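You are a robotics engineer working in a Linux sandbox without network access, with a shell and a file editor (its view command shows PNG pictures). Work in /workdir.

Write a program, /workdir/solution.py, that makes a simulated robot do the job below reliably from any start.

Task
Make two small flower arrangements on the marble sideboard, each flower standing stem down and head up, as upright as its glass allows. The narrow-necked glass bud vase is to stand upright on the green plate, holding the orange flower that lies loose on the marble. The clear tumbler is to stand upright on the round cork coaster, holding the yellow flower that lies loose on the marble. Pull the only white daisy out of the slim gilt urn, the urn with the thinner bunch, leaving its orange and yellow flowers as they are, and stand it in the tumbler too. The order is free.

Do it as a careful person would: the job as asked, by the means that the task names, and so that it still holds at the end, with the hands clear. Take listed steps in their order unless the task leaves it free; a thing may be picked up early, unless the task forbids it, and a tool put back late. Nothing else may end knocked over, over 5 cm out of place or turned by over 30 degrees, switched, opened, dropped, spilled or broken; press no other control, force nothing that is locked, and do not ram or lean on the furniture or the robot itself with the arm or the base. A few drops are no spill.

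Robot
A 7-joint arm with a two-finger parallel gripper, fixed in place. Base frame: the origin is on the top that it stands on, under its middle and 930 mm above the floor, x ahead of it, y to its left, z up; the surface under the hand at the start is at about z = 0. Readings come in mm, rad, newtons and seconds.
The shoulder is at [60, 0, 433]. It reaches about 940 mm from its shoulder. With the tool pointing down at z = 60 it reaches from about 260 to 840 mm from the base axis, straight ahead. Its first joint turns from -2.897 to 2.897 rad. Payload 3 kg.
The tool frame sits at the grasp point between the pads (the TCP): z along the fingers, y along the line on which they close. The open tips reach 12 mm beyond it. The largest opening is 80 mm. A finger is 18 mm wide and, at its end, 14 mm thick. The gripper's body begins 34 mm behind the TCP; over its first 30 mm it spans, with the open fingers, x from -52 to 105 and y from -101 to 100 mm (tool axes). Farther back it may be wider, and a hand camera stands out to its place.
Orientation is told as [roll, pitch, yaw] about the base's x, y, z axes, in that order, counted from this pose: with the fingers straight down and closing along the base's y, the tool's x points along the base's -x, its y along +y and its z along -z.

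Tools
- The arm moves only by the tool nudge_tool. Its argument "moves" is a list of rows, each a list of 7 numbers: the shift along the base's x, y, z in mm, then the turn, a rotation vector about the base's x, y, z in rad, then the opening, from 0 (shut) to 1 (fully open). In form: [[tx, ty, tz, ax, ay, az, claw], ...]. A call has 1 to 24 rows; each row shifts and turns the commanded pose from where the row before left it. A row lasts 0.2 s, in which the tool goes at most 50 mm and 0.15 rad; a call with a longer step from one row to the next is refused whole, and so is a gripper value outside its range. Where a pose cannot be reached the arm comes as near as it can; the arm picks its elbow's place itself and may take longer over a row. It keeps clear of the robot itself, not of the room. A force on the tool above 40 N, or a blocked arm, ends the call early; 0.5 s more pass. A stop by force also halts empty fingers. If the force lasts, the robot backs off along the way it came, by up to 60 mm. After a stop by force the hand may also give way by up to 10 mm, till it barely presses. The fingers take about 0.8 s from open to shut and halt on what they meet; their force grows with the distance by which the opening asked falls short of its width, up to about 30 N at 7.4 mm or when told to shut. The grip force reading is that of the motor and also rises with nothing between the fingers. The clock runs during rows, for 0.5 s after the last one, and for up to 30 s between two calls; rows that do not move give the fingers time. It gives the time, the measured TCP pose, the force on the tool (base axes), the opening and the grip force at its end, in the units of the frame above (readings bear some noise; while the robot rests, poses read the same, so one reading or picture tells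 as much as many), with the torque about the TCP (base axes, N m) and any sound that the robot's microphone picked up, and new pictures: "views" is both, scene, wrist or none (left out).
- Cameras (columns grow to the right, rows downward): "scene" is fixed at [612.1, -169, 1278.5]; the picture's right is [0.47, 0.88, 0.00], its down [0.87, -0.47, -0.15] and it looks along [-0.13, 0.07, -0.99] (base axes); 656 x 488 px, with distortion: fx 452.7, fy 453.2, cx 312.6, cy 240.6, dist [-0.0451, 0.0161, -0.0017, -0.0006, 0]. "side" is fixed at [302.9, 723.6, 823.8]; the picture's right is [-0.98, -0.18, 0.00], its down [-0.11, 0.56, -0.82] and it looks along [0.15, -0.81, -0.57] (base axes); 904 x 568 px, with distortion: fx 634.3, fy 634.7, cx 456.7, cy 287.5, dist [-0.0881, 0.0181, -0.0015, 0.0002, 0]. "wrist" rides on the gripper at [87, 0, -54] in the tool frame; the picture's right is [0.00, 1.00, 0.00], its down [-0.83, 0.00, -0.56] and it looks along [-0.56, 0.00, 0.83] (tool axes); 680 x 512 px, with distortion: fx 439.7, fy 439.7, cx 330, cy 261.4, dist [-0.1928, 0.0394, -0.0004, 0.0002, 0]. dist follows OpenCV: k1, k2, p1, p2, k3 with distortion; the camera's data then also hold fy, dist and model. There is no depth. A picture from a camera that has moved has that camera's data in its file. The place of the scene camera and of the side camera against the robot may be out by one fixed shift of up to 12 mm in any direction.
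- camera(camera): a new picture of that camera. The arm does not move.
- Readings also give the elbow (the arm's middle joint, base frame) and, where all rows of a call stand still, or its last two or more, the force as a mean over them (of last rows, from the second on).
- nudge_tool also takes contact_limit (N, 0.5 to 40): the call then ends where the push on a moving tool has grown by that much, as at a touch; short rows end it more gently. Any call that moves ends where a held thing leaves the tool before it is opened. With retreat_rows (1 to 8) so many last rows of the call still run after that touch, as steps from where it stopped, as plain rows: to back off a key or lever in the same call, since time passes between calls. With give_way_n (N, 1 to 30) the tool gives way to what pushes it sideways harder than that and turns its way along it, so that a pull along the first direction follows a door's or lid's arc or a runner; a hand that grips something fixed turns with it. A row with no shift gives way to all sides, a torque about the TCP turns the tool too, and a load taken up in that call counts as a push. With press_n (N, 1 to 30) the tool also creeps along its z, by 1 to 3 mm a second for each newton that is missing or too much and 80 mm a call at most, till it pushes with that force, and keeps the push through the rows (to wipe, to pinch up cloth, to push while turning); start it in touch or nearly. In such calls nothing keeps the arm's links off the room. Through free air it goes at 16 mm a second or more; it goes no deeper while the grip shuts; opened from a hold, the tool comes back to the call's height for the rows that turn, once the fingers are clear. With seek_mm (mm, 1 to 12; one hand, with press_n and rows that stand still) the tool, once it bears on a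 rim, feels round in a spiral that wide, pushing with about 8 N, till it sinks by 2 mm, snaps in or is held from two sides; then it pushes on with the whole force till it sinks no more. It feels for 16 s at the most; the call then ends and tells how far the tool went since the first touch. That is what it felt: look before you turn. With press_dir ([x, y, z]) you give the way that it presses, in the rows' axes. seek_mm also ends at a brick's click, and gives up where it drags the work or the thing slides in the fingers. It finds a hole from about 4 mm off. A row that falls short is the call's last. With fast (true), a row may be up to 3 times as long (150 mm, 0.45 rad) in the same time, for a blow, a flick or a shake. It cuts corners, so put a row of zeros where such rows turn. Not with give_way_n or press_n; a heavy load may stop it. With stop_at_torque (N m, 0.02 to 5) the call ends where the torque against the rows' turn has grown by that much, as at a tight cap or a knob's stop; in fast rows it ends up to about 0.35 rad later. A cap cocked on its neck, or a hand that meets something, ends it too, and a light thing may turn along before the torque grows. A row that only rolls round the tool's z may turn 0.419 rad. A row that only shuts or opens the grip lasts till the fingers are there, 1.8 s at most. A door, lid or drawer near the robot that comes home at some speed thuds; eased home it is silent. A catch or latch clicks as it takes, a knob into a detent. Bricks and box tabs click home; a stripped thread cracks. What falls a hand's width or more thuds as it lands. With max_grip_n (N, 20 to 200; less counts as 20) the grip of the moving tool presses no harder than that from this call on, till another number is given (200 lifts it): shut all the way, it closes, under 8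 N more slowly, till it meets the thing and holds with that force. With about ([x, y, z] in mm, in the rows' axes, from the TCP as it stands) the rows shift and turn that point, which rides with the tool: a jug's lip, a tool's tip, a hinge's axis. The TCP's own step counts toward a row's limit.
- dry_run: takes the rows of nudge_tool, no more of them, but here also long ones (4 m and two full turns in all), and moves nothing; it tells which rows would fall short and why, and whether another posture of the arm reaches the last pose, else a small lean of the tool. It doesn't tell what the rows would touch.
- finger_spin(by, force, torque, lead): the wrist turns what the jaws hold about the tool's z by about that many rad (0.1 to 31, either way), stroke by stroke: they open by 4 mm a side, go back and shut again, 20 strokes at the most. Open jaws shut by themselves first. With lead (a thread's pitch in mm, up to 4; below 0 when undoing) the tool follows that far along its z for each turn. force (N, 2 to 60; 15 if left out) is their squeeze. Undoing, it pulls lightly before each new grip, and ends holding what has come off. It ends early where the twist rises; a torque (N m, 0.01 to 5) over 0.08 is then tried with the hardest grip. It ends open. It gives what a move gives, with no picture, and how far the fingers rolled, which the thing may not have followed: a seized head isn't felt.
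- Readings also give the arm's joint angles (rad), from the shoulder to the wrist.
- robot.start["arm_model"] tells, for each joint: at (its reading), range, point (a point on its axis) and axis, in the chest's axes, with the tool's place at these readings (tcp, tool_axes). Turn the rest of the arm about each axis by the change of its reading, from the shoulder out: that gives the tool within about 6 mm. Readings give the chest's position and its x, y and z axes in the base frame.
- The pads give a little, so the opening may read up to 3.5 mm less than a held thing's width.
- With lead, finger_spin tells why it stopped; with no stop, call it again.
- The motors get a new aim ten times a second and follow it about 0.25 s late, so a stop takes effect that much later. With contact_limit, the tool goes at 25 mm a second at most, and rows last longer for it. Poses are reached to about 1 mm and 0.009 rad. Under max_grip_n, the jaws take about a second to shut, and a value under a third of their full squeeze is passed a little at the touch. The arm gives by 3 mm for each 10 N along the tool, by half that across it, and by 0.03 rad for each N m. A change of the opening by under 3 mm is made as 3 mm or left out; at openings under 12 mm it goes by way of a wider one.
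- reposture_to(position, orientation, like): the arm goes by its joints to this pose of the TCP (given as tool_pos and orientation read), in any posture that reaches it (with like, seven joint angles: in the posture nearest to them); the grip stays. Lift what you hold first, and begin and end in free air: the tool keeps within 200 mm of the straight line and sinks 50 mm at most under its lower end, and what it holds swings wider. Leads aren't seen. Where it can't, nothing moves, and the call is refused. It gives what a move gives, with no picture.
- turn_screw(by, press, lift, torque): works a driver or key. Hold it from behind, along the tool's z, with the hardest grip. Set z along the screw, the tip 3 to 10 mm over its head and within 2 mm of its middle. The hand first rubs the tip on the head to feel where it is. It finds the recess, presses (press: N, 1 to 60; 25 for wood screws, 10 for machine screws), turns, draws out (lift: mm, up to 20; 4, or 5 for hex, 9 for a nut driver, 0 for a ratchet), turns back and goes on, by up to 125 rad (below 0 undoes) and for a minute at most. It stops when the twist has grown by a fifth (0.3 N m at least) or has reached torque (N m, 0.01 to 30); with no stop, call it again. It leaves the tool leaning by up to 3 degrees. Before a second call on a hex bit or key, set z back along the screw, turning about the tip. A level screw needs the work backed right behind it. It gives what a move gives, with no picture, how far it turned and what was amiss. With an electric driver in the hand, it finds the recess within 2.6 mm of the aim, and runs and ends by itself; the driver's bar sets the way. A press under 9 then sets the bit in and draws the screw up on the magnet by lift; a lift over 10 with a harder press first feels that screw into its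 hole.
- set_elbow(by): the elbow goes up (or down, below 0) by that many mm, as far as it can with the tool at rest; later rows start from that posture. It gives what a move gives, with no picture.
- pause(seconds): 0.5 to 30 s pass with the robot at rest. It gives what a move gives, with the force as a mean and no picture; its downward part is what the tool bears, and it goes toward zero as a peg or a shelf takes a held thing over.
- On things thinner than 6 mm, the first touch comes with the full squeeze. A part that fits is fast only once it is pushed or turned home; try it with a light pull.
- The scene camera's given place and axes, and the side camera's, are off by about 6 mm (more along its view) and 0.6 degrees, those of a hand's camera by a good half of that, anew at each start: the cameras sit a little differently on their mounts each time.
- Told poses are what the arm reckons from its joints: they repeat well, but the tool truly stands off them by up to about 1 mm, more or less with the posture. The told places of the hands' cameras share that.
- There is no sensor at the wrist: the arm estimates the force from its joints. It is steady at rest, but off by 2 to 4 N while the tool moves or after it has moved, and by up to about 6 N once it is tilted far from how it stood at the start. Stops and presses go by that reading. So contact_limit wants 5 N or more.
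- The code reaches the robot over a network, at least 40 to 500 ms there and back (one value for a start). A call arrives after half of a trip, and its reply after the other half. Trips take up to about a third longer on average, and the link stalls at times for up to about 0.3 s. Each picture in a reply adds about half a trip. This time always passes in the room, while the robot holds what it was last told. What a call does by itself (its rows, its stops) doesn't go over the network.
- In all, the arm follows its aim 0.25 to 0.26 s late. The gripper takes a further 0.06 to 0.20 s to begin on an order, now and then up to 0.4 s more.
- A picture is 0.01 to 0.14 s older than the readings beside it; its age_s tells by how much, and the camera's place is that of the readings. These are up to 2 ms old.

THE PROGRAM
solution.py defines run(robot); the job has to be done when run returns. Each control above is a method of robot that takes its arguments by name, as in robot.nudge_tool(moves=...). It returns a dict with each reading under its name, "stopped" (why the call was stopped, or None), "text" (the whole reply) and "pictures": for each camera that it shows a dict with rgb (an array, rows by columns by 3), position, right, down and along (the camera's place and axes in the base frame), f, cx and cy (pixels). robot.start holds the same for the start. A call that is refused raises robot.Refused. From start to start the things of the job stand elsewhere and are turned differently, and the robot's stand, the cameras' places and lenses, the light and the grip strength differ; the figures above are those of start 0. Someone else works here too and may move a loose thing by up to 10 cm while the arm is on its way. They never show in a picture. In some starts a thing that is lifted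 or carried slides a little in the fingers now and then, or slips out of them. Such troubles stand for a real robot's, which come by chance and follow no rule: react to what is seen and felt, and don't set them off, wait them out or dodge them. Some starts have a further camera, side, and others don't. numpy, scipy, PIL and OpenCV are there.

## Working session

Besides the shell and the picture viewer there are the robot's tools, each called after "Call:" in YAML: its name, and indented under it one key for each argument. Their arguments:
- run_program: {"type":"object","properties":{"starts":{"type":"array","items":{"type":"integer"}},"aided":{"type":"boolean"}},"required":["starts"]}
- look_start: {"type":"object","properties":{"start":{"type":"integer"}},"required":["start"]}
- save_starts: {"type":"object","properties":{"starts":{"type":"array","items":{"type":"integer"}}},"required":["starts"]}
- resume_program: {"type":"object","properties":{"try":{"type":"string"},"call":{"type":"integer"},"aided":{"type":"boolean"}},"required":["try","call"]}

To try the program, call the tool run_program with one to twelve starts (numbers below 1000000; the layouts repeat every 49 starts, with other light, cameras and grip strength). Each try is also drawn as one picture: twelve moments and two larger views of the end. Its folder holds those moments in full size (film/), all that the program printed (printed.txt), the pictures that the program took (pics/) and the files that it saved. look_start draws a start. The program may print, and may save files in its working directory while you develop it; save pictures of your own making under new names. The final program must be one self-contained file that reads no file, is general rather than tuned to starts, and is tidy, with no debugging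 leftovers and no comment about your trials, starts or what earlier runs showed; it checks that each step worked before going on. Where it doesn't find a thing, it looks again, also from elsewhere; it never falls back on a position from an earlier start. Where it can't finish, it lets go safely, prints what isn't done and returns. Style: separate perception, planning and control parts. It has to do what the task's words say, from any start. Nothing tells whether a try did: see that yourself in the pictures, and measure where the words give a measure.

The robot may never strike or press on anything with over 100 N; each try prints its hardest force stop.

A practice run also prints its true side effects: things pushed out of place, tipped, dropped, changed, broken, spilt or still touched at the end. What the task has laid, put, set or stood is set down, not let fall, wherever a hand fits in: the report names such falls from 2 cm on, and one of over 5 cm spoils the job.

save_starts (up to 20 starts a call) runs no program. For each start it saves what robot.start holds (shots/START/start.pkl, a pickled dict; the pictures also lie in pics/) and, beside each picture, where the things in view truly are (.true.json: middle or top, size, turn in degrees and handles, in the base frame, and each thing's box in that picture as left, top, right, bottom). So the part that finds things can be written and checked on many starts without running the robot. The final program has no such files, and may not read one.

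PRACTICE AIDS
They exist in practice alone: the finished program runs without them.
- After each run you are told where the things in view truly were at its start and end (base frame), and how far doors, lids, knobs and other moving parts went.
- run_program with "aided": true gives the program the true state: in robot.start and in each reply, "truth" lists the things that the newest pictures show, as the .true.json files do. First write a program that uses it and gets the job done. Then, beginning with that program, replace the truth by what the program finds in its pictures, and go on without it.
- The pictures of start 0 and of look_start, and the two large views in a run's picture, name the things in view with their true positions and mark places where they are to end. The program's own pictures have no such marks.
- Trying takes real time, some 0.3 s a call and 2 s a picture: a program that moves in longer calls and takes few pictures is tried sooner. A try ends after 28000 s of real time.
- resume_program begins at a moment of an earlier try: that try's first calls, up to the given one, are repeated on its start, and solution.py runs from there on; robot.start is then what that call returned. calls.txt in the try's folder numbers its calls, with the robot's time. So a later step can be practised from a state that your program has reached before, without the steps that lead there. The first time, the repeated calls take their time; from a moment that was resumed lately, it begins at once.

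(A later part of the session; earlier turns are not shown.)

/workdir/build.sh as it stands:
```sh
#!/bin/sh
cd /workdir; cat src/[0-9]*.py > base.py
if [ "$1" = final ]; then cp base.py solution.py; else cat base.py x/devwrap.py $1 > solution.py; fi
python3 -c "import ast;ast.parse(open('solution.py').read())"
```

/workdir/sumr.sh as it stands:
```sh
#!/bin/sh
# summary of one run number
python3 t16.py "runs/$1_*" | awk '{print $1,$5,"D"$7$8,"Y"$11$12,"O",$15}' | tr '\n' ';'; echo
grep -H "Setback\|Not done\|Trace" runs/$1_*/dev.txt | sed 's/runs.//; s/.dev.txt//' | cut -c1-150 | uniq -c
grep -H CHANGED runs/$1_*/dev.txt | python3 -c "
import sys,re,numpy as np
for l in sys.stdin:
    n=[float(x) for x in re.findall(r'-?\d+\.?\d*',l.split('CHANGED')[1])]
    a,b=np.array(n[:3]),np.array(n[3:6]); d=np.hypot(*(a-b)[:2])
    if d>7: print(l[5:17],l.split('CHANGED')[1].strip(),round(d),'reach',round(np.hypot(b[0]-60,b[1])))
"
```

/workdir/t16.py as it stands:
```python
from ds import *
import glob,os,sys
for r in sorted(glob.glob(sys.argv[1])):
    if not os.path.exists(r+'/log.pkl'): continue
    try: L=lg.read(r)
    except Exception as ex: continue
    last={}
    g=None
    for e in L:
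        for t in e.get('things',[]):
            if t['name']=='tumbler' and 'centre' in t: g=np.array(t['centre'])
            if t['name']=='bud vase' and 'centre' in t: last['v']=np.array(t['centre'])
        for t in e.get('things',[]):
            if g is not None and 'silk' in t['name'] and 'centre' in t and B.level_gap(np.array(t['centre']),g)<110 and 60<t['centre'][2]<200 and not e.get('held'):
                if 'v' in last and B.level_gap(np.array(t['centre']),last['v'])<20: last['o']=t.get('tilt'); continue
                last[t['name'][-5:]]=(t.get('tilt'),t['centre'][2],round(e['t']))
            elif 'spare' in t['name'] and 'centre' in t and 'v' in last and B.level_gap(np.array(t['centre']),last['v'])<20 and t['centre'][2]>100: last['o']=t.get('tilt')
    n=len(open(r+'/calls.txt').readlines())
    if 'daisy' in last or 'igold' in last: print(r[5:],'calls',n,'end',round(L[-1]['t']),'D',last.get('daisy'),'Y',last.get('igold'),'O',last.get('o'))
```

Call:
run_program:
  starts: [180,181,182,183,184,185,186,187,188,189,190,191]
  aided: true

```text
start 180: the program ran to its end; ended at 503 s after 235 calls; force stops 0; side effects: none; picture: runs/067_start180/film.png
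truly, at the start (base frame, mm): spare silk marigold middle [380.0, -16.0, 13.0], turned 180.0 degrees; bud vase top [353.0, -235.0, 12.0], turned -94.0 degrees; bud vase middle [353.0, -235.0, 75.0], turned -94.0 degrees; side plate top [654.0, 60.0, 6.0], turned 29.0 degrees; tumbler middle [852.0, -189.0, 46.0], turned -63.0 degrees; coaster top [617.0, -186.0, 6.0], turned -47.0 degrees; silk daisy middle [138.0, -235.0, 319.0], turned -180.0 degrees; tumbler top [852.0, -189.0, 12.0], turned -63.0 degrees; spare silk marigold middle [260.0, -16.0, 13.0], turned 180.0 degrees; silk marigold middle [231.0, -332.0, 285.0], turned 180.0 degrees; silk marigold middle [253.0, -293.0, 282.0], turned -180.0 degrees; silk marigold middle [177.0, -357.0, 288.0], turned 180.0 degrees; silk marigold middle [243.0, -226.0, 288.0], turned 180.0 degrees; silk marigold middle [118.0, -334.0, 283.0], turned -180.0 degrees; silk marigold middle [249.0, -319.0, 254.0], turned -180.0 degrees; silk marigold middle [223.0, -192.0, 289.0], turned -180.0 degrees
truly, at the end (base frame, mm): spare silk marigold middle [654.0, 57.0, 133.0], turned 28.0 degrees; bud vase top [655.0, 60.0, 18.0], turned -12.0 degrees; bud vase middle [655.0, 60.0, 81.0], turned -12.0 degrees; side plate top [654.0, 60.0, 6.0], turned 29.0 degrees; tumbler middle [616.0, -184.0, 52.0], turned -58.0 degrees; coaster top [617.0, -186.0, 6.0], turned -47.0 degrees; silk daisy middle [576.0, -249.0, 104.0], turned -76.0 degrees; tumbler top [616.0, -184.0, 18.0], turned -58.0 degrees; spare silk marigold middle [597.0, -153.0, 132.0], turned 21.0 degrees; silk marigold middle [223.0, -192.0, 289.0], turned -180.0 degrees; silk marigold middle [243.0, -226.0, 288.0], turned 180.0 degrees; silk marigold middle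 [150.0, -178.0, 278.0], turned 180.0 degrees; silk marigold middle [253.0, -293.0, 282.0], turned -180.0 degrees
truly, parts that move: silver drawer slides from 0 (shut) to 400 (open) mm: 0 at the start, 0 to 0 on the way, 0 at the end; drawer key turns from 0 (shut) to 90 (open) degrees: -0 at the start, -0 to -0 on the way, -0 at the end; silver drawer ring turns from 0 (shut) to 120 (open) degrees: 0 at the start, 0 to 0 on the way, 0 at the end; candle drawer ring turns from 0 (shut) to 120 (open) degrees: 0 at the start, 0 to 0 on the way, 0 at the end

start 181: the program ran to its end; ended at 408 s after 220 calls; force stops 0; side effects: none; picture: runs/067_start181/film.png
truly, at the start (base frame, mm): spare silk marigold middle [380.0, -16.0, 13.0], turned 180.0 degrees; bud vase top [397.0, -235.0, 12.0], turned -133.0 degrees; bud vase middle [397.0, -235.0, 75.0], turned -133.0 degrees; side plate top [602.0, 36.0, 6.0], turned -19.0 degrees; tumbler middle [841.0, -115.0, 46.0], turned -54.0 degrees; coaster top [581.0, -180.0, 6.0], turned -152.0 degrees; silk daisy middle [138.0, -235.0, 319.0], turned -180.0 degrees; tumbler top [841.0, -115.0, 12.0], turned -54.0 degrees; spare silk marigold middle [260.0, -16.0, 13.0], turned 180.0 degrees; silk marigold middle [223.0, -192.0, 289.0], turned -180.0 degrees
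truly, at the end (base frame, mm): spare silk marigold middle [603.0, 37.0, 133.0], turned 17.0 degrees; bud vase top [603.0, 35.0, 18.0], turned 178.0 degrees; bud vase middle [603.0, 35.0, 81.0], turned 178.0 degrees; side plate top [602.0, 36.0, 6.0], turned -19.0 degrees; tumbler middle [578.0, -181.0, 52.0], turned -78.0 degrees; coaster top [580.0, -180.0, 6.0], turned -152.0 degrees; silk daisy middle [555.0, -254.0, 103.0], turned -63.0 degrees; tumbler top [578.0, -181.0, 18.0], turned -78.0 degrees; spare silk marigold middle [553.0, -156.0, 133.0], turned 22.0 degrees; silk marigold middle [223.0, -192.0, 289.0], turned -180.0 degrees; silk marigold middle [243.0, -226.0, 288.0], turned 180.0 degrees; silk marigold middle [150.0, -178.0, 278.0], turned 180.0 degrees; silk marigold middle [253.0, -293.0, 282.0], turned -180.0 degrees
truly, parts that move: drawer key turns from 0 (shut) to 90 (open) degrees: -0 at the start, -0 to -0 on the way, -0 at the end; silver drawer ring turns from 0 (shut) to 120 (open) degrees: 0 at the start, 0 to 0 on the way, 0 at the end; silver drawer ring turns from 0 (shut) to 120 (open) degrees: 0 at the start, 0 to 0 on the way, 0 at the end; silver drawer ring turns from 0 (shut) to 120 (open) degrees: 0 at the start, 0 to 0 on the way, 0 at the end; silver drawer slides from 0 (shut) to 400 (open) mm: 0 at the start, 0 to 0 on the way, 0 at the end

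start 182: the program ran to its end; ended at 379 s after 199 calls; force stops 0; side effects: none; picture: runs/067_start182/film.png
truly, at the start (base frame, mm): spare silk marigold middle [328.0, -351.0, 13.0], turned 135.0 degrees; bud vase top [224.0, -521.0, 12.0], turned -10.0 degrees; bud vase middle [224.0, -521.0, 75.0], turned -10.0 degrees; side plate top [493.0, -435.0, 6.0], turned 164.0 degrees; tumbler middle [542.0, -667.0, 46.0], turned -151.0 degrees; coaster top [315.0, -632.0, 6.0], turned -116.0 degrees; silk daisy middle [3.0, -335.0, 319.0], turned 135.0 degrees; tumbler top [542.0, -667.0, 12.0], turned -151.0 degrees; spare silk marigold middle [243.0, -266.0, 13.0], turned 135.0 degrees; silk marigold middle [92.0, -364.0, 289.0], turned 135.0 degrees; silk marigold middle [83.0, -402.0, 288.0], turned 135.0 degrees; silk marigold middle [51.0, -303.0, 278.0], turned 135.0 degrees; silk marigold middle [43.0, -456.0, 282.0], turned 135.0 degrees; silk marigold middle [95.0, -401.0, 251.0], turned 135.0 degrees; silk marigold middle [69.0, -322.0, 251.0], turned 135.0 degrees; silk marigold middle [-1.0, -469.0, 285.0], turned 135.0 degrees
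truly, at the end (base frame, mm): spare silk marigold middle [495.0, -434.0, 133.0], turned -50.0 degrees; bud vase top [493.0, -435.0, 18.0], turned -10.0 degrees; bud vase middle [493.0, -435.0, 81.0], turned -10.0 degrees; side plate top [493.0, -435.0, 6.0], turned 164.0 degrees; tumbler middle [317.0, -627.0, 52.0], turned -143.0 degrees; coaster top [315.0, -632.0, 6.0], turned -115.0 degrees; silk daisy middle [245.0, -652.0, 104.0], turned -112.0 degrees; tumbler top [317.0, -627.0, 18.0], turned -143.0 degrees; spare silk marigold middle [318.0, -591.0, 132.0], turned 0.0 degrees; silk marigold middle [92.0, -364.0, 289.0], turned 135.0 degrees; silk marigold middle [51.0, -303.0, 278.0], turned 135.0 degrees; silk marigold middle [83.0, -402.0, 288.0], turned 135.0 degrees; silk marigold middle [-26.0, -303.0, 287.0], turned 135.0 degrees; silk marigold middle [69.0, -322.0, 251.0], turned 135.0 degrees; silk marigold middle [43.0, -456.0, 282.0], turned 135.0 degrees
truly, parts that move: drawer key turns from 0 (shut) to 90 (open) degrees: -0 at the start, -0 to -0 on the way, -0 at the end

start 183: the program ran to its end; ended at 417 s after 199 calls; force stops 0; side effects: none; picture: runs/067_start183/film.png
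truly, at the start (base frame, mm): spare silk marigold middle [328.0, -351.0, 13.0], turned 135.0 degrees; bud vase top [345.0, -461.0, 12.0], turned 161.0 degrees; bud vase middle [345.0, -461.0, 75.0], turned 161.0 degrees; side plate top [561.0, -595.0, 6.0], turned -32.0 degrees; tumbler middle [414.0, -709.0, 46.0], turned -133.0 degrees; coaster top [301.0, -629.0, 6.0], turned 144.0 degrees; silk daisy middle [3.0, -335.0, 319.0], turned 135.0 degrees; tumbler top [414.0, -709.0, 12.0], turned -133.0 degrees; spare silk marigold middle [243.0, -266.0, 13.0], turned 135.0 degrees; silk marigold middle [-56.0, -449.0, 288.0], turned 135.0 degrees; silk marigold middle [-1.0, -469.0, 285.0], turned 135.0 degrees; silk marigold middle [-82.0, -390.0, 283.0], turned 135.0 degrees; silk marigold middle [-78.0, -349.0, 281.0], turned 135.0 degrees; silk marigold middle [83.0, -402.0, 288.0], turned 135.0 degrees; silk marigold middle [-26.0, -303.0, 287.0], turned 135.0 degrees; silk marigold middle [43.0, -456.0, 282.0], turned 135.0 degrees
truly, at the end (base frame, mm): spare silk marigold middle [559.0, -596.0, 133.0], turned 8.0 degrees; bud vase top [559.0, -594.0, 18.0], turned 135.0 degrees; bud vase middle [559.0, -594.0, 81.0], turned 135.0 degrees; side plate top [561.0, -595.0, 6.0], turned -32.0 degrees; tumbler middle [303.0, -626.0, 52.0], turned -133.0 degrees; coaster top [301.0, -628.0, 6.0], turned 144.0 degrees; silk daisy middle [263.0, -560.0, 103.0], turned 166.0 degrees; tumbler top [303.0, -626.0, 18.0], turned -133.0 degrees; spare silk marigold middle [327.0, -599.0, 132.0], turned -45.0 degrees; silk marigold middle [92.0, -364.0, 289.0], turned 135.0 degrees; silk marigold middle [51.0, -303.0, 278.0], turned 135.0 degrees; silk marigold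 middle [83.0, -402.0, 288.0], turned 135.0 degrees; silk marigold middle [-26.0, -303.0, 287.0], turned 135.0 degrees; silk marigold middle [69.0, -322.0, 251.0], turned 135.0 degrees; silk marigold middle [43.0, -456.0, 282.0], turned 135.0 degrees
truly, parts that move: crystal drop turns from -50 (shut) to 50 (open) degrees: 0 at the start, 0 to 0 on the way, 0 at the end; silver drawer slides from 0 (shut) to 400 (open) mm: 0 at the start, 0 to 0 on the way, 0 at the end; drawer key turns from 0 (shut) to 90 (open) degrees: -0 at the start, -0 to -0 on the way, -0 at the end; silver drawer ring turns from 0 (shut) to 120 (open) degrees: 0 at the start, 0 to 0 on the way, 0 at the end; candle drawer ring turns from 0 (shut) to 120 (open) degrees: 0 at the start, 0 to 0 on the way, 0 at the end

start 184: the program ran to its end; ended at 394 s after 214 calls; force stops 0; side effects: none; picture: runs/067_start184/film.png
truly, at the start (base frame, mm): spare silk marigold middle [480.0, 34.0, 13.0], turned 180.0 degrees; bud vase top [478.0, -174.0, 12.0], turned -18.0 degrees; bud vase middle [478.0, -174.0, 75.0], turned -18.0 degrees; side plate top [715.0, 98.0, 6.0], turned 57.0 degrees; tumbler middle [911.0, -103.0, 46.0], turned 13.0 degrees; coaster top [672.0, -189.0, 6.0], turned -143.0 degrees; silk daisy middle [238.0, -185.0, 319.0], turned -180.0 degrees; tumbler top [911.0, -103.0, 12.0], turned 13.0 degrees; spare silk marigold middle [360.0, 34.0, 13.0], turned 180.0 degrees; silk marigold middle [343.0, -176.0, 288.0], turned 180.0 degrees; silk marigold middle [353.0, -243.0, 282.0], turned -180.0 degrees; silk marigold middle [323.0, -142.0, 289.0], turned -180.0 degrees; silk marigold middle [331.0, -282.0, 285.0], turned 180.0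 degrees; silk marigold middle [350.0, -166.0, 251.0], turned 180.0 degrees; silk marigold middle [353.0, -211.0, 251.0], turned -180.0 degrees; silk marigold middle [349.0, -269.0, 254.0], turned -180.0 degrees
truly, at the end (base frame, mm): spare silk marigold middle [720.0, 104.0, 133.0], turned 53.0 degrees; bud vase top [718.0, 101.0, 18.0], turned -45.0 degrees; bud vase middle [718.0, 101.0, 81.0], turned -45.0 degrees; side plate top [715.0, 98.0, 6.0], turned 57.0 degrees; tumbler middle [670.0, -184.0, 52.0], turned -37.0 degrees; coaster top [672.0, -189.0, 6.0], turned -143.0 degrees; silk daisy middle [744.0, -205.0, 103.0], turned 32.0 degrees; tumbler top [670.0, -184.0, 18.0], turned -37.0 degrees; spare silk marigold middle [654.0, -152.0, 132.0], turned 33.0 degrees; silk marigold middle [323.0, -142.0, 289.0], turned -180.0 degrees; silk marigold middle [343.0, -176.0, 288.0], turned 180.0 degrees; silk marigold middle [250.0, -128.0, 278.0], turned 180.0 degrees; silk marigold middle [195.0, -183.0, 287.0], turned -180.0 degrees; silk marigold middle [353.0, -243.0, 282.0], turned -180.0 degrees; silk marigold middle [276.0, -130.0, 251.0], turned 180.0 degrees; silk marigold middle [331.0, -282.0, 285.0], turned 180.0 degrees
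truly, parts that move: silver drawer slides from 0 (shut) to 400 (open) mm: 0 at the start, 0 to 0 on the way, 0 at the end; drawer key turns from 0 (shut) to 90 (open) degrees: -0 at the start, -0 to -0 on the way, -0 at the end; silver drawer ring turns from 0 (shut) to 120 (open) degrees: 0 at the start, 0 to 0 on the way, 0 at the end

start 185: the program ran to its end; ended at 375 s after 201 calls; force stops 0; side effects: none; picture: runs/067_start185/film.png
truly, at the start (base frame, mm): spare silk marigold middle [328.0, -351.0, 13.0], turned 135.0 degrees; bud vase middle [171.0, -462.0, 75.0], turned -160.0 degrees; side plate top [626.0, -548.0, 6.0], turned 151.0 degrees; tumbler middle [493.0, -687.0, 46.0], turned 139.0 degrees; coaster top [332.0, -629.0, 6.0], turned 135.0 degrees; silk daisy middle [3.0, -335.0, 319.0], turned 135.0 degrees; tumbler top [493.0, -687.0, 12.0], turned 139.0 degrees; spare silk marigold middle [243.0, -266.0, 13.0], turned 135.0 degrees; silk marigold middle [83.0, -402.0, 288.0], turned 135.0 degrees; silk marigold middle [43.0, -456.0, 282.0], turned 135.0 degrees; silk marigold middle [-1.0, -469.0, 285.0], turned 135.0 degrees; silk marigold middle [92.0, -364.0, 289.0], turned 135.0 degrees; silk marigold middle [-56.0, -449.0, 288.0], turned 135.0 degrees; silk marigold middle [65.0, -434.0, 251.0], turned 135.0 degrees; silk marigold middle [21.0, -472.0, 254.0], turned 135.0 degrees; silk marigold middle [95.0, -401.0, 251.0], turned 135.0 degrees
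truly, at the end (base frame, mm): spare silk marigold middle [628.0, -549.0, 133.0], turned -10.0 degrees; bud vase top [626.0, -548.0, 18.0], turned -107.0 degrees; bud vase middle [626.0, -548.0, 81.0], turned -107.0 degrees; side plate top [626.0, -548.0, 6.0], turned 151.0 degrees; tumbler middle [337.0, -628.0, 52.0], turned 143.0 degrees; coaster top [333.0, -629.0, 6.0], turned 135.0 degrees; silk daisy middle [297.0, -562.0, 104.0], turned 171.0 degrees; tumbler top [337.0, -628.0, 18.0], turned 143.0 degrees; spare silk marigold middle [362.0, -602.0, 132.0], turned -44.0 degrees; silk marigold middle [92.0, -364.0, 289.0], turned 135.0 degrees; silk marigold middle [51.0, -303.0, 278.0], turned 135.0 degrees; silk marigold middle [83.0, -402.0, 288.0], turned 135.0 degrees; silk marigold middle [-26.0, -303.0, 287.0], turned 135.0 degrees; silk marigold middle [69.0, -322.0, 251.0], turned 135.0 degrees; silk marigold middle [43.0, -456.0, 282.0], turned 135.0 degrees
truly, parts that move: silver drawer slides from 0 (shut) to 400 (open) mm: 0 at the start, 0 to 0 on the way, 0 at the end; drawer key turns from 0 (shut) to 90 (open) degrees: -0 at the start, -0 to -0 on the way, -0 at the end; silver drawer ring turns from 0 (shut) to 120 (open) degrees: 0 at the start, 0 to 0 on the way, 0 at the end; candle drawer ring turns from 0 (shut) to 120 (open) degrees: 0 at the start, 0 to 0 on the way, 0 at the end

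start 186: the program ran to its end; ended at 374 s after 206 calls; force stops 0; side effects: none; picture: runs/067_start186/film.png
truly, at the start (base frame, mm): spare silk marigold middle [328.0, -351.0, 13.0], turned 135.0 degrees; bud vase top [163.0, -430.0, 12.0], turned -120.0 degrees; bud vase middle [163.0, -430.0, 75.0], turned -120.0 degrees; side plate top [529.0, -495.0, 6.0], turned 108.0 degrees; tumbler middle [417.0, -714.0, 46.0], turned -151.0 degrees; coaster top [332.0, -629.0, 6.0], turned 135.0 degrees; silk daisy middle [3.0, -335.0, 319.0], turned 135.0 degrees; tumbler top [417.0, -714.0, 12.0], turned -151.0 degrees; spare silk marigold middle [243.0, -266.0, 13.0], turned 135.0 degrees; silk marigold middle [-56.0, -449.0, 288.0], turned 135.0 degrees; silk marigold middle [-1.0, -469.0, 285.0], turned 135.0 degrees; silk marigold middle [-82.0, -390.0, 283.0], turned 135.0 degrees; silk marigold middle [83.0, -402.0, 288.0], turned 135.0 degrees; silk marigold middle [-26.0, -303.0, 287.0], turned 135.0 degrees; silk marigold middle [-78.0, -349.0, 281.0], turned 135.0 degrees; silk marigold middle [43.0, -456.0, 282.0], turned 135.0 degrees
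truly, at the end (base frame, mm): spare silk marigold middle [524.0, -496.0, 133.0], turned 13.0 degrees; bud vase top [527.0, -497.0, 18.0], turned -10.0 degrees; bud vase middle [527.0, -497.0, 81.0], turned -10.0 degrees; side plate top [529.0, -495.0, 6.0], turned 108.0 degrees; tumbler middle [333.0, -626.0, 52.0], turned -149.0 degrees; coaster top [332.0, -628.0, 6.0], turned 135.0 degrees; silk daisy middle [256.0, -628.0, 103.0], turned -135.0 degrees; tumbler top [333.0, -626.0, 18.0], turned -149.0 degrees; spare silk marigold middle [333.0, -590.0, 132.0], turned 4.0 degrees; silk marigold middle [92.0, -364.0, 289.0], turned 135.0 degrees; silk marigold middle [51.0, -303.0, 278.0], turned 135.0 degrees; silk marigold middle [83.0, -402.0, 288.0], turned 135.0 degrees; silk marigold middle [-26.0, -303.0, 287.0], turned 135.0 degrees; silk marigold middle [69.0, -322.0, 251.0], turned 135.0 degrees; silk marigold middle [43.0, -456.0, 282.0], turned 135.0 degrees
truly, parts that move: silver drawer slides from 0 (shut) to 400 (open) mm: 0 at the start, 0 to 0 on the way, 0 at the end; drawer key turns from 0 (shut) to 90 (open) degrees: -0 at the start, -0 to -0 on the way, -0 at the end; silver drawer ring turns from 0 (shut) to 120 (open) degrees: 0 at the start, 0 to 0 on the way, 0 at the end

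start 187: the program ran to its end; ended at 416 s after 228 calls; force stops 0; side effects: none; picture: runs/067_start187/film.png
truly, at the start (base frame, mm): spare silk marigold middle [380.0, -16.0, 13.0], turned 180.0 degrees; bud vase top [486.0, -43.0, 12.0], turned -151.0 degrees; bud vase middle [486.0, -43.0, 75.0], turned -151.0 degrees; side plate top [756.0, 33.0, 6.0], turned -1.0 degrees; tumbler middle [855.0, -130.0, 46.0], turned 20.0 degrees; coaster top [588.0, -235.0, 6.0], turned 77.0 degrees; silk daisy middle [138.0, -235.0, 319.0], turned -180.0 degrees; tumbler top [855.0, -130.0, 12.0], turned 20.0 degrees; spare silk marigold middle [260.0, -16.0, 13.0], turned 180.0 degrees; silk marigold middle [231.0, -332.0, 285.0], turned 180.0 degrees; silk marigold middle [253.0, -292.0, 282.0], turned -180.0 degrees; silk marigold middle [243.0, -226.0, 288.0], turned 180.0 degrees; silk marigold middle [178.0, -357.0, 288.0], turned 180.0 degrees; silk marigold middle [223.0, -192.0, 289.0], turned -180.0 degrees; silk marigold middle [249.0, -319.0, 254.0], turned -180.0 degrees; silk marigold middle [253.0, -261.0, 251.0], turned -180.0 degrees
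truly, at the end (base frame, mm): spare silk marigold middle [757.0, 31.0, 133.0], turned 62.0 degrees; bud vase top [755.0, 31.0, 18.0], turned -151.0 degrees; bud vase middle [755.0, 31.0, 81.0], turned -151.0 degrees; side plate top [756.0, 33.0, 6.0], turned -1.0 degrees; tumbler middle [589.0, -234.0, 52.0], turned 20.0 degrees; coaster top [588.0, -235.0, 6.0], turned 77.0 degrees; silk daisy middle [535.0, -288.0, 103.0], turned -89.0 degrees; tumbler top [589.0, -234.0, 18.0], turned 20.0 degrees; spare silk marigold middle [588.0, -198.0, 132.0], turned -12.0 degrees; silk marigold middle [223.0, -192.0, 289.0], turned -180.0 degrees; silk marigold middle [243.0, -226.0, 288.0], turned 180.0 degrees; silk marigold middle [150.0, -178.0, 278.0], turned 180.0 degrees; silk marigold middle [253.0, -292.0, 282.0], turned -180.0 degrees
truly, parts that move: silver drawer slides from 0 (shut) to 400 (open) mm: 0 at the start, 0 to 0 on the way, 0 at the end; drawer key turns from 0 (shut) to 90 (open) degrees: -0 at the start, -0 to -0 on the way, -0 at the end; silver drawer ring turns from 0 (shut) to 120 (open) degrees: 0 at the start, 0 to 0 on the way, 0 at the end; candle drawer ring turns from 0 (shut) to 120 (open) degrees: 0 at the start, 0 to 0 on the way, 0 at the end

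start 188: the program ran to its end; ended at 439 s after 203 calls; force stops 0; side effects: none; picture: runs/067_start188/film.png
truly, at the start (base frame, mm): spare silk marigold middle [328.0, -351.0, 13.0], turned 135.0 degrees; bud vase top [174.0, -461.0, 12.0], turned 176.0 degrees; bud vase middle [174.0, -461.0, 75.0], turned 176.0 degrees; side plate top [486.0, -530.0, 6.0], turned 141.0 degrees; tumbler middle [555.0, -706.0, 46.0], turned -142.0 degrees; coaster top [243.0, -566.0, 6.0], turned 149.0 degrees; silk daisy middle [3.0, -335.0, 319.0], turned 135.0 degrees; tumbler top [555.0, -706.0, 12.0], turned -142.0 degrees; spare silk marigold middle [243.0, -266.0, 13.0], turned 135.0 degrees; silk marigold middle [83.0, -402.0, 288.0], turned 135.0 degrees; silk marigold middle [92.0, -364.0, 289.0], turned 135.0 degrees; silk marigold middle [43.0, -456.0, 282.0], turned 135.0 degrees; silk marigold middle [-1.0, -469.0, 285.0], turned 135.0 degrees; silk marigold middle [51.0, -303.0, 278.0], turned 135.0 degrees; silk marigold middle [-56.0, -449.0, 288.0], turned 135.0 degrees; silk marigold middle [95.0, -401.0, 251.0], turned 135.0 degrees
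truly, at the end (base frame, mm): spare silk marigold middle [488.0, -531.0, 133.0], turned 1.0 degrees; bud vase top [486.0, -529.0, 18.0], turned -159.0 degrees; bud vase middle [486.0, -529.0, 81.0], turned -159.0 degrees; side plate top [486.0, -530.0, 6.0], turned 141.0 degrees; tumbler middle [241.0, -549.0, 52.0], turned 135.0 degrees; coaster top [243.0, -564.0, 6.0], turned 149.0 degrees; silk daisy middle [268.0, -626.0, 105.0], turned -21.0 degrees; tumbler top [241.0, -549.0, 18.0], turned 135.0 degrees; spare silk marigold middle [267.0, -524.0, 132.0], turned -46.0 degrees; silk marigold middle [92.0, -364.0, 289.0], turned 135.0 degrees; silk marigold middle [51.0, -303.0, 278.0], turned 135.0 degrees; silk marigold middle [83.0, -402.0, 288.0], turned 135.0 degrees; silk marigold middle [-26.0, -303.0, 287.0], turned 135.0 degrees; silk marigold middle [69.0, -322.0, 251.0], turned 135.0 degrees; silk marigold middle [43.0, -456.0, 282.0], turned 135.0 degrees
truly, parts that move: silver drawer slides from 0 (shut) to 400 (open) mm: 0 at the start, 0 to 0 on the way, 0 at the end; drawer key turns from 0 (shut) to 90 (open) degrees: -0 at the start, -0 to -0 on the way, -0 at the end; silver drawer ring turns from 0 (shut) to 120 (open) degrees: 0 at the start, 0 to 0 on the way, 0 at the end

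start 189: the program ran to its end; ended at 463 s after 225 calls; force stops 0; side effects: none; picture: runs/067_start189/film.png
truly, at the start (base frame, mm): spare silk marigold middle [380.0, -16.0, 13.0], turned 180.0 degrees; bud vase top [373.0, -205.0, 12.0], turned -27.0 degrees; bud vase middle [373.0, -205.0, 75.0], turned -27.0 degrees; side plate top [564.0, 15.0, 6.0], turned 5.0 degrees; tumbler middle [851.0, -180.0, 46.0], turned 81.0 degrees; coaster top [562.0, -180.0, 6.0], turned 0.0 degrees; silk daisy middle [138.0, -235.0, 319.0], turned -180.0 degrees; tumbler top [851.0, -180.0, 12.0], turned 81.0 degrees; spare silk marigold middle [260.0, -16.0, 13.0], turned 180.0 degrees; silk marigold middle [231.0, -332.0, 285.0], turned 180.0 degrees; silk marigold middle [177.0, -357.0, 288.0], turned 180.0 degrees; silk marigold middle [253.0, -293.0, 282.0], turned -180.0 degrees; silk marigold middle [243.0, -226.0, 288.0], turned 180.0 degrees; silk marigold middle [118.0, -334.0, 283.0], turned -180.0 degrees; silk marigold middle [220.0, -351.0, 250.0], turned 180.0 degrees; silk marigold middle [249.0, -319.0, 254.0], turned -180.0 degrees
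truly, at the end (base frame, mm): spare silk marigold middle [564.0, 12.0, 133.0], turned 1.0 degrees; bud vase top [563.0, 15.0, 18.0], turned -28.0 degrees; bud vase middle [563.0, 15.0, 81.0], turned -28.0 degrees; side plate top [564.0, 15.0, 6.0], turned 5.0 degrees; tumbler middle [561.0, -176.0, 52.0], turned 59.0 degrees; coaster top [562.0, -180.0, 6.0], turned 0.0 degrees; silk daisy middle [539.0, -250.0, 104.0], turned -59.0 degrees; tumbler top [561.0, -176.0, 18.0], turned 59.0 degrees; spare silk marigold middle [534.0, -151.0, 132.0], turned 36.0 degrees; silk marigold middle [223.0, -192.0, 289.0], turned -180.0 degrees; silk marigold middle [243.0, -226.0, 288.0], turned 180.0 degrees; silk marigold middle [150.0, -178.0, 278.0], turned 180.0 degrees; silk marigold middle [253.0, -293.0, 282.0], turned -180.0 degrees
truly, parts that move: silver drawer slides from 0 (shut) to 400 (open) mm: 0 at the start, 0 to 0 on the way, 0 at the end; drawer key turns from 0 (shut) to 90 (open) degrees: -0 at the start, -0 to -0 on the way, -0 at the end; silver drawer ring turns from 0 (shut) to 120 (open) degrees: 0 at the start, 0 to 0 on the way, 0 at the end

start 190: the program ran to its end; ended at 426 s after 210 calls; force stops 0; side effects: none; picture: runs/067_start190/film.png
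truly, at the start (base frame, mm): spare silk marigold middle [480.0, -16.0, 13.0], turned 180.0 degrees; bud vase top [543.0, -183.0, 12.0], turned 92.0 degrees; bud vase middle [543.0, -183.0, 75.0], turned 92.0 degrees; side plate top [678.0, 37.0, 6.0], turned 57.0 degrees; tumbler middle [896.0, -169.0, 46.0], turned 167.0 degrees; coaster top [698.0, -172.0, 6.0], turned 84.0 degrees; silk daisy middle [238.0, -235.0, 319.0], turned -180.0 degrees; tumbler top [896.0, -169.0, 12.0], turned 167.0 degrees; spare silk marigold middle [360.0, -16.0, 13.0], turned 180.0 degrees; silk marigold middle [323.0, -192.0, 289.0], turned -180.0 degrees; silk marigold middle [343.0, -226.0, 288.0], turned 180.0 degrees
truly, at the end (base frame, mm): spare silk marigold middle [677.0, 38.0, 133.0], turned 22.0 degrees; bud vase top [680.0, 37.0, 18.0], turned 92.0 degrees; bud vase middle [680.0, 37.0, 81.0], turned 92.0 degrees; side plate top [678.0, 37.0, 6.0], turned 57.0 degrees; tumbler middle [701.0, -175.0, 52.0], turned 114.0 degrees; coaster top [699.0, -173.0, 6.0], turned 84.0 degrees; silk daisy middle [660.0, -240.0, 103.0], turned -75.0 degrees; tumbler top [701.0, -174.0, 18.0], turned 114.0 degrees; spare silk marigold middle [726.0, -200.0, 132.0], turned 45.0 degrees; silk marigold middle [323.0, -192.0, 289.0], turned -180.0 degrees; silk marigold middle [250.0, -178.0, 278.0], turned 180.0 degrees; silk marigold middle [343.0, -226.0, 288.0], turned 180.0 degrees; silk marigold middle [195.0, -233.0, 287.0], turned -180.0 degrees; silk marigold middle [276.0, -180.0, 251.0], turned 180.0 degrees; silk marigold middle [353.0, -293.0, 282.0], turned -180.0 degrees
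truly, parts that move: silver drawer slides from 0 (shut) to 400 (open) mm: 0 at the start, 0 to 0 on the way, 0 at the end; drawer key turns from 0 (shut) to 90 (open) degrees: -0 at the start, -0 to -0 on the way, -0 at the end; silver drawer ring turns from 0 (shut) to 120 (open) degrees: 0 at the start, 0 to 0 on the way, 0 at the end; candle drawer ring turns from 0 (shut) to 120 (open) degrees: 0 at the start, 0 to 0 on the way, 0 at the end

start 191: the program ran to its end; ended at 384 s after 195 calls; force stops 0; side effects: none; picture: runs/067_start191/film.png
truly, at the start (base frame, mm): spare silk marigold middle [328.0, -351.0, 13.0], turned 135.0 degrees; bud vase top [211.0, -520.0, 12.0], turned -10.0 degrees; bud vase middle [211.0, -520.0, 75.0], turned -10.0 degrees; side plate top [473.0, -453.0, 6.0], turned -14.0 degrees; tumbler middle [586.0, -651.0, 46.0], turned 145.0 degrees; coaster top [329.0, -665.0, 6.0], turned 123.0 degrees; silk daisy middle [3.0, -335.0, 319.0], turned 135.0 degrees; tumbler top [586.0, -651.0, 12.0], turned 145.0 degrees; spare silk marigold middle [243.0, -266.0, 13.0], turned 135.0 degrees; silk marigold middle [-56.0, -449.0, 288.0], turned 135.0 degrees; silk marigold middle [-1.0, -469.0, 285.0], turned 135.0 degrees; silk marigold middle [43.0, -456.0, 282.0], turned 135.0 degrees; silk marigold middle [-82.0, -390.0, 283.0], turned 135.0 degrees; silk marigold middle [83.0, -402.0, 288.0], turned 135.0 degrees; silk marigold middle [-78.0, -349.0, 281.0], turned 135.0 degrees; silk marigold middle [92.0, -364.0, 289.0], turned 135.0 degrees
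truly, at the end (base frame, mm): spare silk marigold middle [469.0, -454.0, 133.0], turned -45.0 degrees; bud vase top [472.0, -453.0, 18.0], turned -10.0 degrees; bud vase middle [472.0, -453.0, 81.0], turned -10.0 degrees; side plate top [473.0, -453.0, 6.0], turned -14.0 degrees; tumbler middle [330.0, -659.0, 52.0], turned 122.0 degrees; coaster top [329.0, -665.0, 6.0], turned 123.0 degrees; silk daisy middle [255.0, -639.0, 104.0], turned -147.0 degrees; tumbler top [330.0, -659.0, 18.0], turned 122.0 degrees; spare silk marigold middle [329.0, -623.0, 132.0], turned 0.0 degrees; silk marigold middle [92.0, -364.0, 289.0], turned 135.0 degrees; silk marigold middle [51.0, -303.0, 278.0], turned 135.0 degrees; silk marigold middle [83.0, -402.0, 288.0], turned 135.0 degrees; silk marigold middle [-26.0, -303.0, 287.0], turned 135.0 degrees; silk marigold middle [69.0, -322.0, 251.0], turned 135.0 degrees; silk marigold middle [43.0, -456.0, 282.0], turned 135.0 degrees
truly, parts that move: silver drawer slides from 0 (shut) to 400 (open) mm: 0 at the start, 0 to 0 on the way, 0 at the end; drawer key turns from 0 (shut) to 90 (open) degrees: -0 at the start, -0 to -0 on the way, -0 at the end; silver drawer ring turns from 0 (shut) to 120 (open) degrees: 0 at the start, 0 to 0 on the way, 0 at the end
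```

```bash
cd /workdir; ./sumr.sh 067; grep -c "pick_flower yellow" runs/067_*/dev.txt | tr '\n' ' '; echo; grep -h "CHANGED\|^[a-z]\|Setb\|spot cork\|spot tumbler" runs/067_start188/dev.txt | cut -c1-110 | head -60
```

```text
067_start180 486 D(39,104.0, Y(3,132.0, O 2;067_start181 394 D(40,103.0, Y(3,133.0, O 2;067_start182 374 D(39,104.0, Y(3,132.0, O 1;067_start183 410 D(40,103.0, Y(3,132.0, O 2;067_start184 389 D(39,103.0, Y(3,132.0, O 1;067_start185 370 D(39,104.0, Y(3,132.0, O 1;067_start186 367 D(40,103.0, Y(3,132.0, O 3;067_start187 408 D(40,103.0, Y(3,132.0, O 2;067_start188 430 D(43,105.0, Y(3,132.0, O 2;067_start189 448 D(39,104.0, Y(3,132.0, O 1;067_start190 416 D(40,103.0, Y(3,132.0, O 2;067_start191 379 D(39,104.0, Y(3,132.0, O 2;
      1 067_start180:Setback: the tumbler has moved.
067_start180 tumbler [ 852. -189.   46.] -> [ 768. -229.   46.] 0 93 reach 744
067_start188 tumbler [ 243. -565.   52.] -> [ 238. -554.   52.] 0 12 reach 582
067_start191 tumbler [ 329. -666.   52.] -> [ 330. -659.   52.] 0 7 reach 712
runs/067_start180/dev.txt:1 runs/067_start181/dev.txt:1 runs/067_start182/dev.txt:1 runs/067_start183/dev.txt:1 runs/067_start184/dev.txt:1 runs/067_start185/dev.txt:1 runs/067_start186/dev.txt:1 runs/067_start187/dev.txt:1 runs/067_start188/dev.txt:1 runs/067_start189/dev.txt:1 runs/067_start190/dev.txt:1 runs/067_start191/dev.txt:1 
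search  t 1 cpu 1 mount [0. 0. 0. 0. 0. 0.]
      spot cork coaster True [ 247.5 -561.1   -0. ] err [4.5 4.9]
      spot tumbler False [ 558.1 -699.3    0. ] err [3.1 6.7]
pick_glass tumbler t 15 cpu 6 mount [0. 0. 0. 0. 0. 0.]
      spot cork coaster True [ 243.7 -565.8   -0. ] err [0.7 0.2]
      spot tumbler True [ 555.1 -705.4    0. ] err [0.1 0.6]
      spot tumbler True [ 555.5 -705.8    0. ] err [0.5 0.2]
      spot tumbler True [ 555.7 -705.9    0. ] err [0.7 0.1]
      spot tumbler True [ 555.7 -705.8    0. ] err [0.7 0.2]
place_glass tumbler t 51 cpu 8 mount [-0.6  1.5  1.  -0.2  0.1  0. ]
      spot tumbler True [ 244.  -564.8    6. ] err [1.  0.2]
pick_glass bud vase t 67 cpu 8 mount [-0.6  1.5  1.  -0.2  0.1  0. ]
place_glass bud vase t 98 cpu 10 mount [-0.5  1.4  1.  -0.3  0.2  0. ]
inspect tumbler t 114 cpu 10 mount [-0.5  1.4  1.  -0.3  0.2  0. ]
      spot tumbler True [ 243.8 -564.8    6. ] err [0.8 0.2]
      spot tumbler True [ 243.9 -564.6    6. ] err [0.9 0.4]
      spot cork coaster True [ 243.8 -565.7   -0. ] err [0.8 0.3]
      spot cork coaster True [ 243.9 -565.7   -0. ] err [0.9 0.3]
pick_flower white daisy t 124 cpu 10 mount [-0.4  1.5  1.2 -0.2  0.1  0.1]
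insert_flower white daisy t 161 cpu 12 mount [-0.4  1.5  1.2 -0.2  0.1  0.1]
      spot tumbler True [ 243.8 -564.6    6. ] err [0.8 0.4]
      CHANGED tumbler [ 243. -565.   52.] -> [ 238. -554.   52.] 0
inspect tumbler t 202 cpu 16 mount [-0.4  1.5  1.2 -0.2  0.1  0.1]
      spot tumbler True [ 238.5 -553.4    6. ] err [ 0.5 -0.4]
      spot tumbler True [ 238.5 -553.4    6. ] err [ 0.5 -0.4]
      spot cork coaster True [ 243.4 -564.9    0. ] err [0.4 0.1]
      spot cork coaster True [ 243.5 -564.7    0. ] err [0.5 0.3]
pick_flower yellow flower t 214 cpu 17 mount [-0.4  1.5  1.2 -0.2  0.1  0.1]
insert_flower yellow flower t 248 cpu 19 mount [-0.4  1.5  1.2 -0.2  0.1  0.1]
      spot tumbler True [ 238.5 -553.1    6. ] err [ 0.5 -0.1]
      CHANGED tumbler [ 238. -553.   52.] -> [ 241. -549.   52.] 0
inspect tumbler t 300 cpu 23 mount [-0.3  1.6  1.3 -0.2  0.1  0.1]
      spot tumbler True [ 242.  -549.3    6. ] err [ 1.  -0.3]
      spot tumbler True [ 241.8 -549.1    6. ] err [ 0.8 -0.1]
      spot cork coaster True [ 244.4 -563.9    0. ] err [1.4 0.1]
      spot cork coaster True [ 244.5 -564.2    0. ] err [ 1.5 -0.2]
inspect bud vase t 311 cpu 24 mount [-0.3  1.6  1.3 -0.2  0.1  0.1]
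pick_flower orange flower t 324 cpu 25 mount [-0.4  1.6  1.2 -0.2  0.1  0.1]
insert_flower orange flower t 360 cpu 27 mount [-0.4  1.6  1.2 -0.2  0.1  0.1]
inspect tumbler t 405 cpu 30 mount [-0.4  1.6  1.2 -0.2  0.2  0.1]
      spot tumbler True [ 241.9 -549.3    6. ] err [ 0.9 -0.3]
      spot tumbler True [ 241.9 -549.2    6. ] err [ 0.9 -0.2]
      spot cork coaster True [ 244.5 -564.2    0. ] err [ 1.5 -0.2]
      spot cork coaster True [ 244.7 -564.5    0. ] err [ 1.7 -0.5]
inspect bud vase t 418 cpu 31 mount [-0.4  1.7  1.3 -0.2  0.2  0.1]
go_to_lookout  t 430 cpu 32 mount [-0.4  1.6  1.2 -0.2  0.2  0.1]
```

```bash
cd /workdir && sed -n '/^pick_flower white daisy/,/^pick_flower yellow/p' runs/067_start188/dev.txt | cut -c1-170; cat src/26_held.py
```

```text
pick_flower white daisy t 124 cpu 10 mount [-0.4  1.5  1.2 -0.2  0.1  0.1]
   [20 look<study] t 131 open 31.5
   [21 look<study] t 139 open 31.5
      match white daisy slim urn 2 0.32 0.79 tilt 0.9 tip [-6.5 13.2  0. ] true tilt 1 off [ -2.3 -26.9 -20.5]
   [22 pick_flower] t 147 open 31.5
      shows_flower True
      match white daisy slim urn 3 0.39 0.76 tilt 0.9 tip [-4.9 12.3  0. ] true tilt 1 off [ -0.8 -27.7 -20.5]
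   [23 pick_flower] t 154 open 1.8
insert_flower white daisy t 161 cpu 12 mount [-0.4  1.5  1.2 -0.2  0.1  0.1]
   [24 follow_flower<approach_glass] t 162 open 1.6
      track [-2.8 -0.  -4.5  0.8 -5.4] 0.19 tilt 5.5 true tilt 5 off [ -2.5 -32.4 -17.8]
   [25 look<locate] t 169 open 1.6
      spot tumbler True [ 243.8 -564.6    6. ] err [0.8 0.4]
   [26 follow_flower<approach_glass] t 170 open 1.6
      track [ 1.  -0.1 -3.4 -0.4 -3.4] 0.15 tilt 58.0 true tilt 61 off [ 25.6 -13.9   7.1]
   [27 follow_flower<approach_glass] t 180 open 1.6
      track [ 1.  -0.1 -3.4 -0.4 -3.4] 0.11 tilt 39.0 true tilt 42 off [-5.9 30.   1.4]
   [28 follow_flower<steer] t 186 open 1.4
      CHANGED tumbler [ 243. -565.   52.] -> [ 238. -554.   52.] 0
      track [ 1.4  0.4 -6.3  1.1  0.8] 0.12 tilt 42.1 true tilt 46 off [ 1.  28.3  1.9]
   [29 follow_flower<steer] t 190 open 1.4
      track [ 1.4  0.4 -6.3  1.1  0.8] 0.11 tilt 39.3 true tilt 44 off [ 0.6 28.4  0.6]
   [30 follow_flower<steer] t 192 open 1.4
      track [ 1.4  0.4 -6.3  1.1  0.8] 0.11 tilt 38.6 true tilt 43 off [ 1.  28.6 -0.2]
   [31 follow_flower<seat_flower] t 195 open 1.4
      track [ 1.4  0.4 -6.3  1.1  0.8] 0.12 tilt 39.2 true tilt 44 off [ 0.7 28.   0.2]
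inspect tumbler t 202 cpu 16 mount [-0.4  1.5  1.2 -0.2  0.1  0.1]
   [32 look<locate] t 206 open 79.8
      spot tumbler True [ 238.5 -553.4    6. ] err [ 0.5 -0.4]
   [33 look<locate] t 214 open 79.8
      spot tumbler True [ 238.5 -553.4    6. ] err [ 0.5 -0.4]
      spot cork coaster True [ 243.4 -564.9    0. ] err [0.4 0.1]
      spot cork coaster True [ 243.5 -564.7    0. ] err [0.5 0.3]
      match white daisy tumbler 2 0.75 0.51 tilt 42.9 tip [-13.5  27.3  10.9] true tilt 42 off [-12.4  30.9   6.8]
pick_flower yellow flower t 214 cpu 17 mount [-0.4  1.5  1.2 -0.2  0.1  0.1]
# =============================================================================
# Perception: a flower in the hand
# =============================================================================

def edge_field(view, kind):
    """The edges of a picture, as vectors of twice their angle: the same whichever side is the lighter."""
    light = blurred(np.log((view.rgb[:, :, 2] if kind is DAISY else view.rgb[:, :, :2].mean(axis=2)) + 0.05), 1.0)
    slope = cv2.Scharr(light, -1, 1, 0, scale=1 / 32) + 1j * cv2.Scharr(light, -1, 0, 1, scale=1 / 32)
    edges = slope ** 2 / (np.abs(slope) ** 2 + 0.015 ** 2)
    return np.dstack([edges.real, edges.imag]).astype(np.float32)


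def disc_near(view, point):
    """The middle pixel of a held daisy's disc, near some point; even in shade the disc has next to no blue."""
    red, _, blue = cv2.split(blurred(view.rgb, 1.5))
    yellow = cv2.morphologyEx((blue < 0.19 * red).astype(np.uint8), cv2.MORPH_OPEN, np.ones((7, 7), np.uint8))
    _, _, stats, middles = cv2.connectedComponentsWithStats(yellow)
    size, near = 2 * DISC_RADIUS / view.mm_per_pixel(point), view.project(point)
    for (_, _, width, height, area), middle in zip(stats[1:], middles[1:]):
        if 0.65 * size < height < 1.5 * size and area > 0.55 * width * height and norm(middle - near) < size:
            return middle
    return None


class HeadTracker:
    """Tells how a flower has slid between the pads since it was gripped, from the edges of its petals and its disc.

    A slide is a shift along the tool's x and z, a turn about its y and z at the pads' middle,
    and the share by which the head has widened between the fingers.
    """

    DOME, DOME_SUNK = np.array([35.0, 21.0, 13.0]), 5.0     # half sizes of a head between the fingers
    LEAST_EDGES, LEAST_MATCH = 50, 0.07

    def __init__(self, view, pose, held):
        self.held, self.slide = held, np.zeros(5)
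        self.likely = np.array([1.6 if held.kind is DAISY else 4.0, 0.3, 0.12, 0.005, 0.03])
        self.camera = np.linalg.inv(pose) @ view.pose
        dome = pose @ make_pose(tool_axes(held.upper_axis, CLOSING), held.at(held.kind.length - self.DOME_SUNK))
        edges = edge_field(view, held.kind)
        colour = np.maximum(view.petal, view.marble * (held.kind is DAISY))
        pixels = np.argwhere((np.linalg.norm(edges, axis=2) > 0.6) & (blurred(colour, 1.5) > 0.25))[:, ::-1]
        eye, rays = to_local(dome, view.eye) / self.DOME, view.rays(pixels) @ dome[:3, :3] / self.DOME
        nearest = -(rays @ eye) / (rays ** 2).sum(axis=1)
        inside = 1 - ((eye + rays * nearest[:, None]) ** 2).sum(axis=1)
        depth = nearest - np.sqrt(np.maximum(inside, 0) / (rays ** 2).sum(axis=1))
        keep = np.random.default_rng(3).permutation(np.flatnonzero(inside > -0.1))[:1500]
        self.points = to_local(pose, to_base(dome, (eye + rays * depth[:, None])[keep] * self.DOME))
        self.edges = edges[pixels[keep, 1], pixels[keep, 0]]
        top = to_base(pose, held.at(held.kind.length + DISC_RISE))
        pixel = disc_near(view, top) if held.kind is DAISY else None
        self.disc = None if pixel is None else to_local(pose, view.eye + view.rays(pixel) * norm(top - view.eye))

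    @staticmethod
    def motions(slides):
        poses = np.tile(np.eye(4), (len(slides), 1, 1))
        poses[:, :3, :3] = Rotation.from_rotvec(slides[:, [2, 2, 3]] * [0, 1, 1]).as_matrix()
        poses[:, :3, 3] = slides[:, [0, 0, 1]] * [1, 0, 1] + (UP - poses[:, :3, 2]) * PAD_MIDDLE
        return poses

    def pixels(self, view, points, slides):
        poses = np.linalg.inv(self.camera) @ self.motions(slides)
        poses[:, :3, 1] *= 1 + slides[:, 4:]
        points = points @ poses[:, :3, :3].transpose(0, 2, 1) + poses[:, None, :3, 3]
        return view.pixels(points[..., :2] / np.maximum(points[..., 2:], 1)).astype(np.float32)

    def matches(self, view, edges, slides, count=1500):
        found = cv2.remap(edges, self.pixels(view, self.points[:count], slides), None, cv2.INTER_LINEAR)
        return (found * self.edges[:count]).sum(axis=2).mean(axis=1)

    def best_slide(self, view, edges, disc):
        random = np.random.default_rng(4)
        slides = self.slide + np.vstack([np.zeros(5), random.normal(size=(3000, 5)) * self.likely * 1.3])
        for blur in (5.0, 3.5, 2.5, 1.5, 1.0, 0.7, 0.5):
            details = blurred(edges, blur) - blurred(edges, 4 * blur + 4)
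            scores = self.matches(view, details, slides, 500 if blur > 2 else 1500)
            scores *= 1 - 0.015 * ((slides / self.likely) ** 2).sum(axis=1)
            if disc is not None:
                scores /= 1 + ((self.pixels(view, self.disc[None], slides)[:, 0, 1] - disc[1]) / (4 + blur)) ** 2
            kept = slides[np.argsort(-scores)[:int(2 + 3 * blur)]]
            shake = random.normal(size=(400, 5)) * random.random((400, 1)) * [0.2, 0.08, 0.008, 0.002, 0.01] * blur
            shake[:, 2] += shake[:, 0] * 0.013
            slides = np.vstack([kept, kept[random.integers(len(kept), size=400)] + shake])
        return slides[0]

    def follow(self, view):
        """The flower in the tool frame as a new picture shows it, if it does."""
        if len(self.points) < self.LEAST_EDGES:
            return None
        edges, disc = edge_field(view, self.held.kind), None
        if self.disc is not None:
            last = to_base(view.pose @ np.linalg.inv(self.camera) @ self.motions(self.slide[None])[0], self.disc)
            disc = disc_near(view, last)
        if disc is None or abs(disc[1] - view.project(last)[1]) > 5.0:
            self.slide = self.best_slide(view, edges, disc)
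        if disc is None and self.matches(view, edges, self.slide[None])[0] < self.LEAST_MATCH:
            return None
        return self.held.moved(self.motions(self.slide[None])[0])
```

```bash
cd /workdir && ./build.sh final && cp solution.py final_068.py && tail -5 solution.py && grep -n "open(\|pickle\|truth" solution.py; wc solution.py
```

```text
        print('Not done: ' + '; '.join(undone) + '.' if undone else 'Both arrangements are made.')


def run(robot):
    Job(robot).run()
  2768  16174 134683 solution.py
```

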